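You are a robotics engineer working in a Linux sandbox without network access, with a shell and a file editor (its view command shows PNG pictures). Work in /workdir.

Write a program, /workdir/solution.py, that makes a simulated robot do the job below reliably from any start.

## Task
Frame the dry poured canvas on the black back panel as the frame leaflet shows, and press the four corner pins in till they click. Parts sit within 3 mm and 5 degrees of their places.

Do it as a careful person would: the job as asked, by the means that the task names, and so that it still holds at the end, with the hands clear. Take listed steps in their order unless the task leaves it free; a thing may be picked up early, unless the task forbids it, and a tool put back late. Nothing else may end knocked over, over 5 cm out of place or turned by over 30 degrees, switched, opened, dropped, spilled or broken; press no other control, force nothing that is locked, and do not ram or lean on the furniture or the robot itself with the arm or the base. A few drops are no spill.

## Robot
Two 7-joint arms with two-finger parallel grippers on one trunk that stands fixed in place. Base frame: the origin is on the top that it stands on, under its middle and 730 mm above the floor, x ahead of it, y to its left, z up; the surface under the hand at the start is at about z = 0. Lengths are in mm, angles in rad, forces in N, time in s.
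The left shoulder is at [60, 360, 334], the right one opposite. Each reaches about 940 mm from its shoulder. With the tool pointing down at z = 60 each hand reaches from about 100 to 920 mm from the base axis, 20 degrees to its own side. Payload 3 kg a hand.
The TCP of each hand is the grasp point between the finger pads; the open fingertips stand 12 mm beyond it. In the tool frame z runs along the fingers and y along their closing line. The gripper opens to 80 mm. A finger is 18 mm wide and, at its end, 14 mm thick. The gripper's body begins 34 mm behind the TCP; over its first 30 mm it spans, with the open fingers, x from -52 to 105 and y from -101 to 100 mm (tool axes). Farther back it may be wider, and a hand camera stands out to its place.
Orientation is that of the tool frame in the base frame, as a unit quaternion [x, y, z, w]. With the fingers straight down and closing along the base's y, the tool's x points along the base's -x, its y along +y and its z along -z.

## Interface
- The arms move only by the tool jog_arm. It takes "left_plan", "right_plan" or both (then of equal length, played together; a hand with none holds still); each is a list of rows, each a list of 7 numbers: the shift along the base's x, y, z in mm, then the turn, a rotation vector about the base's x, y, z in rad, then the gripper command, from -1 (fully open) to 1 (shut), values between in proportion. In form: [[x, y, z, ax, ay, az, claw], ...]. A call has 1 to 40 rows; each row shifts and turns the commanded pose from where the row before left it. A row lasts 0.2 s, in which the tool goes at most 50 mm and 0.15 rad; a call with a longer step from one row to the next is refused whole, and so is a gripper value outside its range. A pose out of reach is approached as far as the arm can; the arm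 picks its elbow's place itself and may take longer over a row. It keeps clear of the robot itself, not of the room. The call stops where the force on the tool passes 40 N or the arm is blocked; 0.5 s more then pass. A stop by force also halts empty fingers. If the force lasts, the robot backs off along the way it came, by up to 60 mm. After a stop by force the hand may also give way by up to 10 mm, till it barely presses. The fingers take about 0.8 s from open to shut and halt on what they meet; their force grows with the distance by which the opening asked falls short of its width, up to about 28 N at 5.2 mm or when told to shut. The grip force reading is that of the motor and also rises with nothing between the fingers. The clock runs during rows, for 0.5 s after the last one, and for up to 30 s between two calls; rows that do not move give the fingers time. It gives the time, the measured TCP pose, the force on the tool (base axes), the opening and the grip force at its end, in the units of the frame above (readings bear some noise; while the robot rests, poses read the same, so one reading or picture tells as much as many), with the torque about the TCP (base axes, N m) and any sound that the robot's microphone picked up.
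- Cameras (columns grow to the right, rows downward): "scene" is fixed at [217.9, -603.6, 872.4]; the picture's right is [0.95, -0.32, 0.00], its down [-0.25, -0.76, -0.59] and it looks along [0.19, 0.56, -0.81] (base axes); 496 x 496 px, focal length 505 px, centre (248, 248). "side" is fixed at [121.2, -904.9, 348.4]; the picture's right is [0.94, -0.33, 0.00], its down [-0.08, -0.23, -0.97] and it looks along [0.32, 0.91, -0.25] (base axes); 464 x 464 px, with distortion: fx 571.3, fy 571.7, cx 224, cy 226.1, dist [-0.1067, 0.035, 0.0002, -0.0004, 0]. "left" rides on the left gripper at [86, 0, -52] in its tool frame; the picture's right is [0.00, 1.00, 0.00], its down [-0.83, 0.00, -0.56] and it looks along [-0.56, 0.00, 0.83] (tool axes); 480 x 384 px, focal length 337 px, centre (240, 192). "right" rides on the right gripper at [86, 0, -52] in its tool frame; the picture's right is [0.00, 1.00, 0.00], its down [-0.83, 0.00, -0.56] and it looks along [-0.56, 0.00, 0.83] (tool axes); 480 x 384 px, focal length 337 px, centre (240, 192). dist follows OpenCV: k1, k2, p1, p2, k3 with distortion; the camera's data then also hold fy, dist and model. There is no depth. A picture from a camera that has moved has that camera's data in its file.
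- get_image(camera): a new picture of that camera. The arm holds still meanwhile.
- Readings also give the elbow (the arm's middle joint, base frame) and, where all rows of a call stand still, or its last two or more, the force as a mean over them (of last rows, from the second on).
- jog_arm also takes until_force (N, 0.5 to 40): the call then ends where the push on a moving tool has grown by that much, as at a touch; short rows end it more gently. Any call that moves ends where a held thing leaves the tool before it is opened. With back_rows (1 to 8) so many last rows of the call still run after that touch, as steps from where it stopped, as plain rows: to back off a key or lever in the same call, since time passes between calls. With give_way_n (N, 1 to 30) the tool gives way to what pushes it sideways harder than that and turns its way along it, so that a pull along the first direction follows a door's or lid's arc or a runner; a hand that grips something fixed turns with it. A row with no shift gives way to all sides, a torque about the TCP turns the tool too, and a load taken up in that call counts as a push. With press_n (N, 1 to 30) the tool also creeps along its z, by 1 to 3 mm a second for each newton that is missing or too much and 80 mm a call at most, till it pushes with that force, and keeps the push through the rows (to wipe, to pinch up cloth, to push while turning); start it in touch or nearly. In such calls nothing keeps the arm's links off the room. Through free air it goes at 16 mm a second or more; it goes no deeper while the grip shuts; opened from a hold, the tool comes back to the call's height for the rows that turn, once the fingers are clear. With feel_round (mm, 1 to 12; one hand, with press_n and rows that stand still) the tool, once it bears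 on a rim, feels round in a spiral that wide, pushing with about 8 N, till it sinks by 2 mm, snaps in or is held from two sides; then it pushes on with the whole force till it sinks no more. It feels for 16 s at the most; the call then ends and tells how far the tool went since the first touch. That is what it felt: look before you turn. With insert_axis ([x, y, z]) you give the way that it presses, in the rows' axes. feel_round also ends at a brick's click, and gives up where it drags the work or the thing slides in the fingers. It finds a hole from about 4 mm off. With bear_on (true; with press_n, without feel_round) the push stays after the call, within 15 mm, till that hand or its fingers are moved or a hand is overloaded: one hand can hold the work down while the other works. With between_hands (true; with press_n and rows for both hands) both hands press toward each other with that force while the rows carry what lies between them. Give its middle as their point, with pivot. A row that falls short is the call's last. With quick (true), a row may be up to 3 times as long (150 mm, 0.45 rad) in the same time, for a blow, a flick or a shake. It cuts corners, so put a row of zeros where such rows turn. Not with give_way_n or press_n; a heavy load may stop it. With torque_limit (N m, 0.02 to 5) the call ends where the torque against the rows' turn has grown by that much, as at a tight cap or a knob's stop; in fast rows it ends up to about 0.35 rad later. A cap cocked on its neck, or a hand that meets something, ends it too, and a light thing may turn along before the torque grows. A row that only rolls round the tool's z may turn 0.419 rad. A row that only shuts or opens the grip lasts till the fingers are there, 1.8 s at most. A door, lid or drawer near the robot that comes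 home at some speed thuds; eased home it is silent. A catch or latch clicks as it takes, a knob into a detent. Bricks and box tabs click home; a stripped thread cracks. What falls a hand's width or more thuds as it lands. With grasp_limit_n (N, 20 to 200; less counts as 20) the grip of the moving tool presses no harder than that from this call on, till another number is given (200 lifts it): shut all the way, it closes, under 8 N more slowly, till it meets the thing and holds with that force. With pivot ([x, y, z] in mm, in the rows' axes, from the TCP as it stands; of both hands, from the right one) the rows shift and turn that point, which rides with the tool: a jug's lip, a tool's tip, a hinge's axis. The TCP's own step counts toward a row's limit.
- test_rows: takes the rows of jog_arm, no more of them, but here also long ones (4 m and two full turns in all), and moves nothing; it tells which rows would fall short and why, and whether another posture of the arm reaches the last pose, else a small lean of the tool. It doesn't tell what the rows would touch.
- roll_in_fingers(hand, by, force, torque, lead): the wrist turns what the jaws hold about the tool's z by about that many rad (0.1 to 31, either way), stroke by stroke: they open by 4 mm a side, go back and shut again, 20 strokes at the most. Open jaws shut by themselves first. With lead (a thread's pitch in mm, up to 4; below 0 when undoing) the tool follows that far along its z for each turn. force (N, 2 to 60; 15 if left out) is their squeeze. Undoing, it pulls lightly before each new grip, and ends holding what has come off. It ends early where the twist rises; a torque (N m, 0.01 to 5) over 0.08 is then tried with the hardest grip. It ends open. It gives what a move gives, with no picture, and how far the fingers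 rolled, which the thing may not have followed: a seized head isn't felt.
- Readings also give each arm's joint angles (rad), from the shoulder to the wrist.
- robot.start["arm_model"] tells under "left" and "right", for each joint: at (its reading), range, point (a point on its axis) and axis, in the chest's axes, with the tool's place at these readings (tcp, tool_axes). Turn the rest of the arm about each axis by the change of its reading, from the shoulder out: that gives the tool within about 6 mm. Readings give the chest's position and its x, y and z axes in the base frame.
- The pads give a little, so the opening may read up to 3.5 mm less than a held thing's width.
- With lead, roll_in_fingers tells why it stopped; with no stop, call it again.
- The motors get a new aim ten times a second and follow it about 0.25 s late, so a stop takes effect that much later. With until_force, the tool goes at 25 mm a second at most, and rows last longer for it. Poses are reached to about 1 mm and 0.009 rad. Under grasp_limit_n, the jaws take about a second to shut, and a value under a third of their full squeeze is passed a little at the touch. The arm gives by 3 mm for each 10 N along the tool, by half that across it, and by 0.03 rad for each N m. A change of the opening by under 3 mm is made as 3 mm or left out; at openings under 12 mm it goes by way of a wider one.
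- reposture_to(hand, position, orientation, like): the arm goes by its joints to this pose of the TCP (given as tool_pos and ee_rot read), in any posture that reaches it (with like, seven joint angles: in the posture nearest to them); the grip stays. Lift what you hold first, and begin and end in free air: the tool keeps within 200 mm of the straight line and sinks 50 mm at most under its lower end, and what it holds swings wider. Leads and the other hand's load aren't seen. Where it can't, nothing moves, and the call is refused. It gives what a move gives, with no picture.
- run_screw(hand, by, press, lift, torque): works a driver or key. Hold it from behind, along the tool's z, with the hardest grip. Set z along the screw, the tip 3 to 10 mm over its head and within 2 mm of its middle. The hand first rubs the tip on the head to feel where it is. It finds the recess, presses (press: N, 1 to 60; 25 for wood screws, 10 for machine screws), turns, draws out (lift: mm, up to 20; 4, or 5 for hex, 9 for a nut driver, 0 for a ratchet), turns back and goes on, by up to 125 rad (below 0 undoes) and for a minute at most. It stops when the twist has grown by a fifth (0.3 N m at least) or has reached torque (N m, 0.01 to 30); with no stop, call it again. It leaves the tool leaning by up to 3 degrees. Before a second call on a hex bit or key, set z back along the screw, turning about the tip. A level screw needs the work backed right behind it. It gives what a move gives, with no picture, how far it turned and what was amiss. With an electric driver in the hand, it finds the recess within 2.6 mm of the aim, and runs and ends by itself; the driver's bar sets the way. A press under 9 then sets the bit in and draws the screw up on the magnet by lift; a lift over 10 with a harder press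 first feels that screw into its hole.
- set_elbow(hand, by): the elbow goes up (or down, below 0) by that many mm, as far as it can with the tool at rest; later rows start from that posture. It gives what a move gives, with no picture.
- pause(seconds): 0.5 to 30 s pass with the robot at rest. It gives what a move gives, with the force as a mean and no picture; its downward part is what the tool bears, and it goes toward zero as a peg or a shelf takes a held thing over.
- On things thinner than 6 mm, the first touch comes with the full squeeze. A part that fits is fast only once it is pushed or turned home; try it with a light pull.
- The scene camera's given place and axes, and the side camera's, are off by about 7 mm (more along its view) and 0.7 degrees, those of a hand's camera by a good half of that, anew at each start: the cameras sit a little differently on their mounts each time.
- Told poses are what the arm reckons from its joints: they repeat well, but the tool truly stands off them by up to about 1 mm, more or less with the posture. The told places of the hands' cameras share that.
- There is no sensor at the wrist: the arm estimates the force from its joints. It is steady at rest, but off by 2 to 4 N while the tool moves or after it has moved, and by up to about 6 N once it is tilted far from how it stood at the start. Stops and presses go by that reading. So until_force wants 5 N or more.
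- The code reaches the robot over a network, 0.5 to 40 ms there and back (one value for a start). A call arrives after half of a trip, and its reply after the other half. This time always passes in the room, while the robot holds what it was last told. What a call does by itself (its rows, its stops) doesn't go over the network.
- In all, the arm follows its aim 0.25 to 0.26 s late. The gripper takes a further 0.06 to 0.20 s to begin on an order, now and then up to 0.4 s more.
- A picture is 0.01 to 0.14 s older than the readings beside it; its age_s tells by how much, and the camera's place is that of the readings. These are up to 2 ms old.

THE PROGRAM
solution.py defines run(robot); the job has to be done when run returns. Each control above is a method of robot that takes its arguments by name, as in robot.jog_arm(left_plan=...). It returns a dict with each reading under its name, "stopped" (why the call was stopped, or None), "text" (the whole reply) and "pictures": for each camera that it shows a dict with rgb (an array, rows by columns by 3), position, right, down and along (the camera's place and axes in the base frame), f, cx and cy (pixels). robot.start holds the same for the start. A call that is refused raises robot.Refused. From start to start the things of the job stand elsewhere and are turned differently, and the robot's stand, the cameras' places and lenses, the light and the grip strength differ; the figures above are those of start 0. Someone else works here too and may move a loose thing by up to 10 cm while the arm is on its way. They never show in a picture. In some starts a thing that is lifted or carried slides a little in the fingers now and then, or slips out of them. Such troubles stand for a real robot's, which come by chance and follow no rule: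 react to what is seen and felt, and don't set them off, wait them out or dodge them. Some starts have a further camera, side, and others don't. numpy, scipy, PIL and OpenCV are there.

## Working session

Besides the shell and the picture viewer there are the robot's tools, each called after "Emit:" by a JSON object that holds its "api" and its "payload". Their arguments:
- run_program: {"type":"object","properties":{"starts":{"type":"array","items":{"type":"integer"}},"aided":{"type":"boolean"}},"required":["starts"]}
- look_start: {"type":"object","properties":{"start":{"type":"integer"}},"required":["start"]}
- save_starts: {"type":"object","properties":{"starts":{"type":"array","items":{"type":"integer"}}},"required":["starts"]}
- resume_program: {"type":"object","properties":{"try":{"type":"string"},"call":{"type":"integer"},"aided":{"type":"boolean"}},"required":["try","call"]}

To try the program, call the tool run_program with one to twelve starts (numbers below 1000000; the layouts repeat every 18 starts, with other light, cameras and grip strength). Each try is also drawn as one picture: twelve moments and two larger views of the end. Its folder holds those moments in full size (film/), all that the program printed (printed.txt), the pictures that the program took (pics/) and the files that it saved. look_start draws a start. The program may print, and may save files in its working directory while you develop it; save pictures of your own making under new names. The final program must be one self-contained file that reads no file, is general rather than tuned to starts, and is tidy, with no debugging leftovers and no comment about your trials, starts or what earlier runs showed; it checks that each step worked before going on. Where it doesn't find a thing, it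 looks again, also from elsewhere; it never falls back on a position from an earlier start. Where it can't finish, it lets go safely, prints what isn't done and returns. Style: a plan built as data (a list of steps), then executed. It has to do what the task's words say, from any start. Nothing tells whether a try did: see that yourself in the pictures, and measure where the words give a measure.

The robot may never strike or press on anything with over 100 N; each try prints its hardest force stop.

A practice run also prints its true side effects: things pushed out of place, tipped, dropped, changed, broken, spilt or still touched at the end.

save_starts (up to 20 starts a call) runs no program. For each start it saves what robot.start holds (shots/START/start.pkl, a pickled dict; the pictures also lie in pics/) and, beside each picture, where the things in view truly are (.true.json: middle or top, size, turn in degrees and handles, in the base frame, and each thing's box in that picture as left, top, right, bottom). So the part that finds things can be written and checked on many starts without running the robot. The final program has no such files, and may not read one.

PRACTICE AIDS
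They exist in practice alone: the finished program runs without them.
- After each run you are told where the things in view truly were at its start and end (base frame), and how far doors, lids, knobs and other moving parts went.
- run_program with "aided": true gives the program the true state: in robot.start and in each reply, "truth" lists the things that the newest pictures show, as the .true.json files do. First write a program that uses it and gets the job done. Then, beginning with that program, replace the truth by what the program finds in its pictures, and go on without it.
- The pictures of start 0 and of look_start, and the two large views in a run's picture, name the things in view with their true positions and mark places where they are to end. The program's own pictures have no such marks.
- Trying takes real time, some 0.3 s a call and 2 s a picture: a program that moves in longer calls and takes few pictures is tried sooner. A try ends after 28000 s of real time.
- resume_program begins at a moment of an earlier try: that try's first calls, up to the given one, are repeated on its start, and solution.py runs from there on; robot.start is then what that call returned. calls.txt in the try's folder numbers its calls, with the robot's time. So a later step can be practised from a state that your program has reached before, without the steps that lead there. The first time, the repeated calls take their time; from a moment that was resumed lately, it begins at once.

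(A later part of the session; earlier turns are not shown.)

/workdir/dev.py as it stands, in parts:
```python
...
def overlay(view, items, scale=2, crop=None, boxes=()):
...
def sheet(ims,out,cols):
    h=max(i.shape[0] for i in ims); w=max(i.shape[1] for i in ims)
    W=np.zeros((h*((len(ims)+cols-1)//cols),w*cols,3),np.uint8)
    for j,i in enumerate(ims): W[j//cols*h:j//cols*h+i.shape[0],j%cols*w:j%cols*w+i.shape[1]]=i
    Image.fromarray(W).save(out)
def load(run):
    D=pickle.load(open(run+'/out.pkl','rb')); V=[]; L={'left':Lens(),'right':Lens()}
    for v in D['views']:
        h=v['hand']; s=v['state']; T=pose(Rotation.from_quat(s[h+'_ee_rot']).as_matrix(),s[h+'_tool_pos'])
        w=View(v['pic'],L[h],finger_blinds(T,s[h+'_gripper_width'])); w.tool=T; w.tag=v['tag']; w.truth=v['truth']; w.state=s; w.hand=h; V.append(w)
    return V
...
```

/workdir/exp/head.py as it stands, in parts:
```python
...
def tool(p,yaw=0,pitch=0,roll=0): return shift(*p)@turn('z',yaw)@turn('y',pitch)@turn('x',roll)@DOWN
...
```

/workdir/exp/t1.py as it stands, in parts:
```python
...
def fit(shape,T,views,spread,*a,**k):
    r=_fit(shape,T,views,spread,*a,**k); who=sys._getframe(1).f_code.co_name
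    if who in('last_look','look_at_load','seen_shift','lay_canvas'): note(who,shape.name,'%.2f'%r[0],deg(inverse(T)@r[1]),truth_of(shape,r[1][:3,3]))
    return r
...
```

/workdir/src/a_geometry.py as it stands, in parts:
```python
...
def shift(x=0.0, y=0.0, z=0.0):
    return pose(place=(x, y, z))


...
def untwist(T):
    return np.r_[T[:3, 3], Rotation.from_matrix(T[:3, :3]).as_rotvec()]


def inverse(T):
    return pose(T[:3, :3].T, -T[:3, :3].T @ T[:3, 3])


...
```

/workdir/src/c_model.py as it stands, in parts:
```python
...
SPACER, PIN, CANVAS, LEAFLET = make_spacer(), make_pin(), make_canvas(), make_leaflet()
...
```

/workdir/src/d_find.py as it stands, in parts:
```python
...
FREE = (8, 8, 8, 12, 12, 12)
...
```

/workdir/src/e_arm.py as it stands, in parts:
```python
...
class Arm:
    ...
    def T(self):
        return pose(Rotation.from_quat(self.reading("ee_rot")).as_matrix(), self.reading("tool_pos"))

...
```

Emit:
{"api": "run_program", "payload": {"starts": [205], "aided": true}}

```text
start 205: the program ran to its end; ended at 154 s after 59 calls; force stops 0; side effects: none; picture: runs/020_start205/film.png
truly, at the start (base frame, mm): canvas spacer middle [243.0, -232.0, 25.0], turned -90.0 degrees; canvas spacer middle [188.0, -232.0, 25.0], turned -90.0 degrees; dry poured canvas middle [363.0, -232.0, 51.0], turned -90.0 degrees; lower frame rail middle [364.0, 181.0, 29.0], turned -177.0 degrees; upper frame rail middle [342.0, 274.0, 29.0], turned 174.0 degrees; lower frame rail middle [303.0, 329.0, 29.0], turned 0.0 degrees; upper frame rail middle [303.0, 387.0, 29.0], turned 0.0 degrees; corner pin middle [181.0, -87.0, 17.0], turned 148.0 degrees; corner pin middle [157.0, 10.0, 15.0], turned 154.0 degrees;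 corner pin middle [147.0, -227.0, 12.0], turned -152.0 degrees; corner pin middle [455.0, -58.0, 12.0], turned 40.0 degrees; frame leaflet middle [595.0, 41.0, 133.0], turned -90.0 degrees; back panel middle [303.0, 48.0, 21.0], turned -90.0 degrees; framing board middle [303.0, 48.0, 28.0], turned -90.0 degrees
truly, at the end (base frame, mm): canvas spacer middle [243.0, -232.0, 25.0], turned -90.0 degrees; canvas spacer middle [197.0, -104.0, 33.0], turned -89.0 degrees; dry poured canvas middle [363.0, -232.0, 51.0], turned -90.0 degrees; lower frame rail middle [364.0, 181.0, 29.0], turned -177.0 degrees; upper frame rail middle [342.0, 274.0, 29.0], turned 173.0 degrees; lower frame rail middle [303.0, 329.0, 29.0], turned 0.0 degrees; upper frame rail middle [303.0, 387.0, 29.0], turned 0.0 degrees; corner pin middle [181.0, -87.0, 17.0], turned 148.0 degrees; corner pin middle [157.0, 10.0, 15.0], turned 154.0 degrees; corner pin middle [147.0, -227.0, 12.0], turned -155.0 degrees; corner pin middle [455.0, -58.0, 12.0], turned 41.0 degrees; framing board middle [303.0, 48.0, 28.0], turned -90.0 degrees; back panel middle [303.0, 48.0, 21.0], turned -90.0 degrees; frame leaflet middle [595.0, 41.0, 133.0], turned -90.0 degrees; folded purple paint shirt middle [289.0, -457.0, 31.0], turned -89.0 degrees; folded teal paint shirt middle [288.0, -465.0, 10.0], turned -91.0 degrees
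Traceback (most recent call last):
  File "solution.py", line 1695, in run
    else: one(shop,shape)
          ~~~^^^^^^^^^^^^
  File "solution.py", line 1682, in one
    (seat_pin if shape is PIN else seat_bar)(shop,arm,*L)
    ~~~~~~~~~~~~~~~~~~~~~~~~~~~~~~~~~~~~~~~~^^^^^^^^^^^^^
  File "solution.py", line 1512, in seat_bar
    shop.go(arm, shift(z=20 if shape is SPACER else 40) @ seat @ inverse(arm.hold))
    ~~~~~~~^^^^^^^^^^^^^^^^^^^^^^^^^^^^^^^^^^^^^^^^^^^^^^^^^^^^^^^^^^^^^^^^^^^^^^^^
  File "solution.py", line 1082, in go
    self.travel(arm, goal)
    ~~~~~~~~~~~^^^^^^^^^^^
  File "solution.py", line 1090, in travel
    arm.move(*route(arm, goal, self.relief()), speed=30 if arm.load else 45)
    ~~~~~~~~^^^^^^^^^^^^^^^^^^^^^^^^^^^^^^^^^^^^^^^^^^^^^^^^^^^^^^^^^^^^^^^^
  File "solution.py", line 875, in move
    return drive({self: poses}, speed, **options)
  File "solution.py", line 935, in drive
    raise Trouble(f"the {first.name} arm stopped short ({reply['stopped'] or 'out of reach'})")
<run_path>.Trouble: the left arm stopped short (stopped in row 13 (left hand): the held thing left the tool; the commanded pose is now the measured one)
```

```bash
cd /workdir; cat > lg.sh <<'EOF'
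#!/bin/bash
# lg.sh run from to  : compact log
d=$1; [ "$d" = - ] && d=$(ls -d runs/*/ | tail -1); [ -d "$d" ] || d=$(ls -d runs/*start$1*/ | tail -1)
awk -v a=${2:-0} -v b=${3:-99999} '{n=substr($1,2)+0; if(n>=a&&n<=b)print}' $d/log.txt | grep -v '] picture' | sed -E 's/ q\([^)]*\) e\([^)]*\)//g; s/  +/ /g; s/; the commanded pose is now the measured one//' | cut -c1-${W:-230}
EOF
chmod +x lg.sh; ./lg.sh - 40
```

```text
[41] jog survey/look/go/travel t=95 L9 p(302.1 362.3 253.2) F(0.7 -0.7 0.8) w80.0 
[42] # STATE
[43] test one/inspect/close_views/within_reach/reaches every row is in reach
[44] jog one/inspect/close_views/look/go/travel t=130 L23 p(191.4 -207.4 153.7) F(1.7 -0.3 1.3) w80.0 
[46] test one/inspect/close_views/within_reach/reaches every row is in reach
[47] jog one/inspect/close_views/look/go/travel t=136 L18 p(250.5 -209.4 138.7) F(1.0 0.4 -2.5) w80.0 
[48] # inspect spacer 0.87 [ 0.3 -0. -0.2 -0.4 0.1 -0.2] true-est [ 0.5 -0.5 0.7] tilt 0
[49] test one/within_reach/reaches every row is in reach
[49] # PICK spacer [ 187.5 -231.5 24.3] L0.6(o0/p0 k0 d0.0)
[50] jog one/take/go/travel t=143 L20 p(186.6 -230.7 69.7) F(-0.2 -0.8 -0.9) w36.3 
[51] # last_look spacer 0.61 [ 0.2 0. 0. -0. 0. 0. ] true-est [ 0.5 -0.8 0.7] tilt 0
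[52] jog one/take t=144 L3 p(186.2 -231.4 53.5) F(-0.2 0.3 -0.9) w36.3 
[53] jog one/take/touch {'until_force': 8} t=146 L6 p(186.0 -231.8 35.7) F(0.4 0.5 0.2) w36.3 
[54] jog one/take/set_gap t=148 L3 p(186.0 -231.8 35.8) F(0.6 0.2 0.3) w19.4 
[55] jog one/take t=149 L4 p(186.2 -231.2 48.3) F(0.7 0.3 -0.7) w19.4 
[56] jog one/take t=150 L4 p(186.8 -231.1 72.9) F(1.2 0.8 -1.3) w19.4 
[57] # look_at_load spacer 0.69 [-0.5 0.5 -2. 0.5 -0.5 -0.2] true-est [0.5 0.1 2.5] tilt 0
[58] test one/best_landing/within_reach/reaches every row is in reach
[58] # LAND 0.0
[59] jog one/seat_bar/go/travel t=154 L23 p(229.8 -70.2 101.3) F(0.1 -0.2 0.0) w0.0 stopped in row 13 (left hand): the held thing left the tool
```

```bash
cd /workdir; cat >> dev.py <<'EOF'
def loaded(run):
    """views with calibrated lenses, and the states"""
    run=run if os.path.isdir(str(run)) else sorted(glob.glob(f'/workdir/runs/*start{run}'))[-1]
    V=load(run); S=pickle.load(open(run+'/states.pkl','rb')); s=S[min(S)]
    for v,d in zip(V,pickle.load(open(run+'/out.pkl','rb'))['views']): v.n=d['n']; v.lens.error,v.lens.board_tints=s['lens'][v.hand=='left']
    return {v.n:v for v in V},S
def deg(T): return untwist(T)*[1,1,1,57.3,57.3,57.3]
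EOF
rm -f v/a.png; python3 - <<'EOF'
exec(open('/workdir/dev.py').read())
V,S=loaded(205); T0=[T for k,T,_ in S[42]['parts'] if k=='spacer' and T[0,3]<200][0]
T0=fit(SPACER,T0,[V[46],V[48]],FREE)[1]
v=V[57]; T=shift(*(v.tool[:3,3]-[186,-231.8,35.8]))@T0
T2=fit(SPACER,T,[v],(2,.7,2,1.5,4,1.5),(),(16,12,8,5,3,2,2))[1]
sheet([overlay(V[51],[(SPACER,T0)],1.5),overlay(v,[(SPACER,T2)],1.5)],'v/a.png',2); print(T0[:3,3],deg(inverse(T)@T2),[deg(V[k].lens.error) for k in (5,57) if k in V])
EOF
```

```text
Traceback (most recent call last):
  File "<stdin>", line 3, in <module>
KeyError: 46
```

View /workdir/v/a.png

```text
The path /workdir/v/a.png does not exist. Please provide a valid path.
```

```bash
cd /workdir; rm -f v/a.png; python3 - <<'EOF'
exec(open('/workdir/dev.py').read())
V,S=loaded(205); print(list(V)[-5:]); T0=[T for k,T,_ in S[42]['parts'] if k=='spacer' and T[0,3]<200][0]
T0=fit(SPACER,T0,[V[45],V[48]],FREE)[1]
v=V[57]; T=shift(*(v.tool[:3,3]-[186,-231.8,35.8]))@T0
T2=fit(SPACER,T,[v],(2,.7,2,1.5,4,1.5),(),(16,12,8,5,3,2,2))[1]
sheet([overlay(V[51],[(SPACER,T0)],1.5),overlay(v,[(SPACER,T2)],1.5)],'v/a.png',2); print(T0[:3,3],deg(inverse(T)@T2),[deg(V[k].lens.error) for k in (5,57) if k in V])
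EOF
```

```text
[42, 45, 48, 51, 57]
[ 187.2 -231.6   24. ] [-0.2  1.4 -1.6 -0.2 -0.6 -0.3] [array([-0.1,  6. , -0.8,  0.1, -0.3,  0.1])]
```

View /workdir/v/a.png

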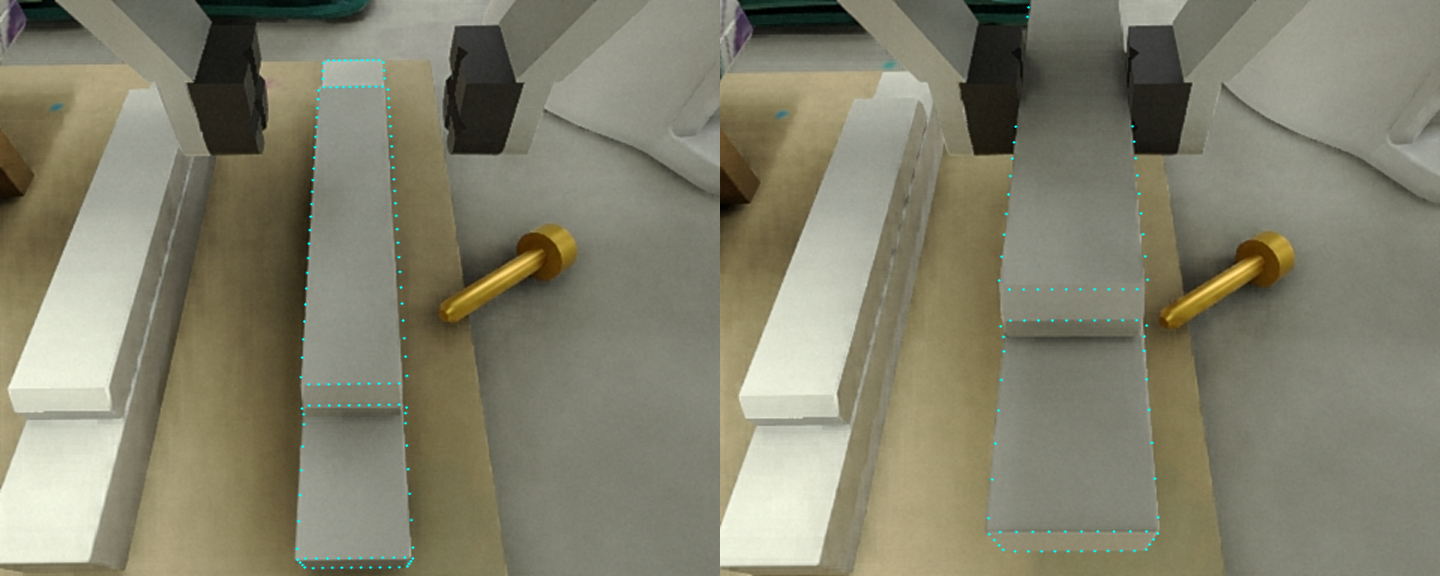

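```bash
cd /workdir; ls; wc -l src/*.py exp/*.py; cat src/a_geometry.py src/c_model.py
```

```text
dev.py
exp
explore_head.py
lg.sh
mk.sh
montage.py
old
pics
runs
shots
show.py
solution.py
src
start0
v
worlds
   107 src/a_geometry.py
   344 src/b_vision.py
   132 src/c_model.py
   181 src/d_find.py
   172 src/e_arm.py
   115 src/f_room.py
   110 src/g_shop.py
   171 src/h_grips.py
   272 src/i_skills.py
    21 exp/e1.py
    21 exp/e2.py
    20 exp/e3.py
    12 exp/e4.py
    10 exp/e5.py
     9 exp/e6.py
   163 exp/head.py
    35 exp/rec.py
    19 exp/s1.py
     9 exp/s2.py
    10 exp/s3.py
    59 exp/t1.py
  1992 total
import collections
import itertools
import math

import cv2
import numpy as np
from scipy.linalg import block_diag
from scipy.spatial.transform import Rotation

# ---------------------------------------------------------------------------------------------
# Geometry. Poses are 4 x 4 matrices, lengths are in mm and named angles in degrees.
# ---------------------------------------------------------------------------------------------

UP = np.array([0.0, 0.0, 1.0])


def unit(v):
    return v / np.maximum(np.linalg.norm(v, axis=-1, keepdims=True), 1e-9)


def ramp(x, low, high):
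    """0 at low and 1 at high."""
    return np.clip((x - low) / (high - low), 0, 1)


def wrapped(degrees):
    return (degrees + 180) % 360 - 180


def pose(rotation=np.eye(3), place=(0, 0, 0)):
    T = np.eye(4)
    T[:3, :3], T[:3, 3] = rotation, place
    return T


def shift(x=0.0, y=0.0, z=0.0):
    return pose(place=(x, y, z))


def turn(axis, degrees):
    c, s = math.cos(math.radians(degrees)), math.sin(math.radians(degrees))
    i, j = {"x": (1, 2), "y": (2, 0), "z": (0, 1)}[axis]
    T = np.eye(4)
    T[i, i], T[i, j], T[j, i], T[j, j] = c, -s, s, c
    return T


def twist(v):
    """The pose of a shift v[:3] and a rotation vector v[3:]."""
    return pose(cv2.Rodrigues(np.array(v[3:], float))[0], v[:3])


def untwist(T):
    return np.r_[T[:3, 3], Rotation.from_matrix(T[:3, :3]).as_rotvec()]


def inverse(T):
    return pose(T[:3, :3].T, -T[:3, :3].T @ T[:3, 3])


def apply(T, points):
    return np.asarray(points, float) @ T[:3, :3].T + T[:3, 3]


def step_between(A, B):
    """The shift and the rotation vector, in base axes, that lead from pose A to pose B."""
    return np.r_[B[:3, 3] - A[:3, 3], Rotation.from_matrix(B[:3, :3] @ A[:3, :3].T).as_rotvec()]


def stepped(A, step):
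    return pose(twist(step)[:3, :3] @ A[:3, :3], A[:3, 3] + step[:3])


def heading(v):
    return math.degrees(math.atan2(v[1], v[0]))


def angle_between(a, b):
    return math.degrees(math.acos(np.clip(unit(a) @ unit(b), -1, 1)))


def box(x, y, z, T=np.eye(4)):
    """A box, given by its ranges in the frame T, as (pose of its middle, half sizes)."""
    ranges = np.array([x, y, z], float)
    return T @ shift(*ranges.mean(1)), abs(ranges[:, 1] - ranges[:, 0]) / 2


def placed(T, boxes):
    return [(T @ B, half) for B, half in boxes]


def inside(points, boxes, margin=0.0):
    return np.any([(abs(apply(inverse(B), points)) < half + margin).all(-1) for B, half in boxes], 0)


def hidden(eye, points, boxes, margin=0.0):
    """Which points lie behind or in one of the boxes, as seen from the eye."""
    if not len(boxes) or not len(points):
        return np.zeros(len(points), bool)
    B = np.array([b for b, _ in boxes])
    half = np.array([h for _, h in boxes])[:, None] + margin
    start = (eye - B[:, None, :3, 3]) @ B[:, :3, :3]
    ray = (points - eye) @ B[:, :3, :3]
    ray[abs(ray) < 1e-9] = 1e-9
    a, b = (-half - start) / ray, (half - start) / ray
    enter, leave = np.minimum(a, b).max(2), np.maximum(a, b).min(2)
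    return ((enter < leave) & (enter < 1) & (leave > 0)).any(0)


# ---------------------------------------------------------------------------------------------
# The kit, the bench and the gripper. A part's frame lies in its middle. The bench's frame lies
# on the table under the middle of the back panel, with the pin holder towards -y.
# ---------------------------------------------------------------------------------------------

BOARD_TOP, PANEL_TOP, CANVAS_TOP, FRAME_TOP = 12.0, 21.0, 54.0, 55.0
BOTH = (-1, 1)


def make_spacer():
    spacer = Shape("spacer", [box((-74, 74), (-10, 10), (-12.5, 3.5)),
                              box((-49, 49), (-10, 10), (3.5, 12.5))], white)
    half = [(74, -12.5), (74, 3.5), (49, 3.5), (49, 9.5), (46, 12.5)]
    return spacer.add_prism(half + [(-x, z) for x, z in half[::-1]], 10)


def make_rail(name, side):
    """A rail whose tongues are its lower half (side -1) or its upper half (side 1)."""
    rail = Shape(name, [box((-100, 100), (-10, 10), (0, 17 * side)),
                        box((-79.5, 79.5), (-10, 10), (0, -17 * side))], brown)
    half = [(79.5, -17 * side), (79.5, 0), (100, 0), (100, 17 * side)][::side]
    rail.rings = [(np.array([90.0 * s, 0, max(0, 17 * side)]), 3.6, 1) for s in BOTH]
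    return rail.add_prism(half + [(-x, z) for x, z in half[::-1]], 10)


def make_pin():
    pin = Shape("pin", [box((-7.5, 7.5), (-7.5, 7.5), (15.5, 24.5)), box((-3, 3), (-3, 3), (-24.5, 15.5))],
                brass, long_axis=2, rounding=2.3)
    pin.lathes = [(np.zeros(3), [(0, -24.5), (1.5, -24.5), (3, -21.5), (3, 15.5), (7.5, 15.5), (7.5, 24),
                                 (7, 24.5), (0, 24.5)])]
    pin.core = np.array([(0, 0, z) for z in range(-20, 15, 3)]
                        + [(x, y, 20) for x, y in lattice((3.5, 3.5), 3.5)], float)
    pin.skin = np.concatenate([r * circle(12)[0] + z * UP for r, z in
                               [(7.5, 24), (7.5, 15.5), (1.5, -24.5), *((3, z) for z in range(-21, 15, 4))]])
    return pin


def make_canvas():
    """The canvas, whose rounded edges make it look a little smaller than it is."""
    canvas = Shape("canvas", [box((-75, 75), (-75, 75), (-8.5, 8.5))], painted, rounding=3.2)
    return canvas.add_blocks([box((-74.7, 74.7), (-74.7, 74.7), (-8, 5.7))])


PEGS = [(a * x, b * y) for x, y in ((40, 30), (90, 40), (40, 90)) for a in BOTH for b in BOTH]
CORNERS = [(90 * a, 90 * b) for a in BOTH for b in BOTH]


def make_slab():
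    slab = [box((-100, 100), (-100, 100), (BOARD_TOP, PANEL_TOP))]
    return Shape("back panel", slab).add_blocks(slab)


def make_panel():
    panel = make_slab()
    peg = [(0, 0), (3.8, 0), (3.8, 6), (2.7, 9), (0, 9)]
    panel.lathes = [(np.array([x, y, PANEL_TOP]), peg) for x, y in PEGS]
    panel.rings = [(np.array([x, y, PANEL_TOP]), 3.5, 1) for x, y in CORNERS]
    return panel


LEAN = turn("y", -60)


def make_leaflet():
    """The leaning sheet with its three darkest drawings, in a frame at the middle of its foot."""
    leaflet = Shape("leaflet", [box((6, 308), (-210, 210), (-6, -0.5), LEAN),
                                box((152, 200), (-210, 210), (0, 265))], black, long_axis=1)
    drawings = [[(28, -196.5), (117.5, -196.5), (117.5, -106.5), (28, -106.5)],
                [(189.5, 195), (225, 161.5), (204, 105), (168, 138)],
                [(76.5, -7), (110, -41), (91, -96), (81, -96), (46, -62.5), (67, -7)]]
    drawings = [apply(LEAN, np.c_[corners, np.zeros(len(corners))]) for corners in drawings]
    for corners in drawings:
        for start, end in zip(corners, np.roll(corners, -1, 0)):
            leaflet.add_edge(start, end - start, LEAN[:3, 2], LEAN[:3, 2], 5)
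    leaflet.core = np.concatenate([c + share * (c.mean(0) - c) for c in drawings for share in (0.15, 0.6)])
    return leaflet


SPACER, PIN, CANVAS, LEAFLET = make_spacer(), make_pin(), make_canvas(), make_leaflet()
SLAB, PANEL = make_slab(), make_panel()
LOWER_RAIL, UPPER_RAIL = make_rail("lower rail", -1), make_rail("upper rail", 1)

HOLDER = box((-87.5, 87.5), (-168, -147.6), (BOARD_TOP, 55))
BOARD = Shape("board", [box((-145, 145), (-380, 380), (0, BOARD_TOP)), HOLDER])
BOARD.add_blocks(BOARD.boxes, 8)
STOPS = [box((-40, 40), (100.2, 110.4), (BOARD_TOP, 19), turn("z", a)) for a in (0, 90, 180, 270)]
RESTS = [box((-14, 134), (y - 5, y + 5), (BOARD_TOP, 42)) for y in (-245, -314)]
FIXTURES = BOARD.boxes + PANEL.boxes + STOPS + RESTS
PEG_BOXES = [box((x - 4, x + 4), (y - 4, y + 4), (PANEL_TOP, 30)) for x, y in PEGS]
HOLDER_SOCKETS = [shift(x, -158, 39.5) for x in (-75, -25, 25, 75)]
LAUNDRY = [box((-135, 105), (-620, -405), (0, 45)), box((-132, 182), (398, 642), (0, 51)),
           box((-95, 145), (430, 625), (0, 70)), box((-95, 145), (490, 625), (0, 120))]
WALLS = [box((-500, 600), (645, 900), (0, 2000)), box((430, 700), (-1000, 900), (0, 2000))]
BEYOND_BOARD = [box((0, 308), (-500, 500), (-6, 0), shift(150) @ LEAN), box((300, 450), (-500, 500), (0, 265))]

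# The robot's own stand: the mast in the base frame, and an arm's column from under its shoulder.
MAST = [box((-22, 22), (-22, 22), (0, 900)), box((-110, 76), (-32, 28), (0, 110)), box((-50, 50), (-50, 50), (0, 45))]
COLUMN = [box((-63, 63), (-26, 26), (0, 400), turn("z", a)) for a in range(0, 180, 45)]
COLUMN += [box((-150, 0), (-95, 95), (0, 20)), box((-150, 0), (-68, 68), (0, 130))]

# Where the leaflet puts each kind of part, in the bench's frame.
SEATS = {
    SPACER: [shift(40 * s, 0, 33.5) @ turn("z", 90) for s in BOTH],
    CANVAS: [shift(0, 0, 45.5)],
    LOWER_RAIL: [shift(90 * s, 0, 38) @ turn("z", 90) for s in BOTH],
    UPPER_RAIL: [shift(0, 90 * s, 38) for s in BOTH],
    PIN: [shift(x, y, 39.5) for x, y in CORNERS],
}

DOWN = turn("y", 180)
FINGERTIP, FULL_OPENING = 12.0, 80.0
CAMERA_PLACE, CAMERA_LEAN = np.array([86.0, 0, -52]), 34.2
HAND_BOXES = [box((-23, 23), (-104, 104), (-60, -31)), box((-34, 34), (-104, 104), (-110, -60)),
              box((-56, -31), (-20, 20), (-86, -42)),
              box((-17, 17), (-17, 17), (-15, 15), shift(89.7, 0, -65.8) @ turn("y", 52)),
              box((25, 85), (-10, 10), (-98, -68)), box((-47, 47), (-47, 47), (-230, -108)),
              box((0, 75), (0, 75), (-150, -105))]


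def finger_boxes(inside, outside):
    """The room that the fingers pass through between two openings."""
    return [b for s in BOTH for b in (
        box((-9, 9), (s * inside / 2, s * (outside / 2 + 14)), (-6, FINGERTIP)),
        box((-10.5, 10.5), (s * (inside / 2 + 3), s * (outside / 2 + 20)), (-14, -6)),
        box((-10.5, 10.5), (s * (inside / 2 + 6), s * (outside / 2 + 26)), (-34, -14)))]


def finger_blinds(T, opening):
    """What the fingers hide from their hand's camera."""
    return [box((-12, 12), (s * (opening / 2 - 1), s * (opening / 2 + 28)), (-40, 14), T) for s in BOTH]
```

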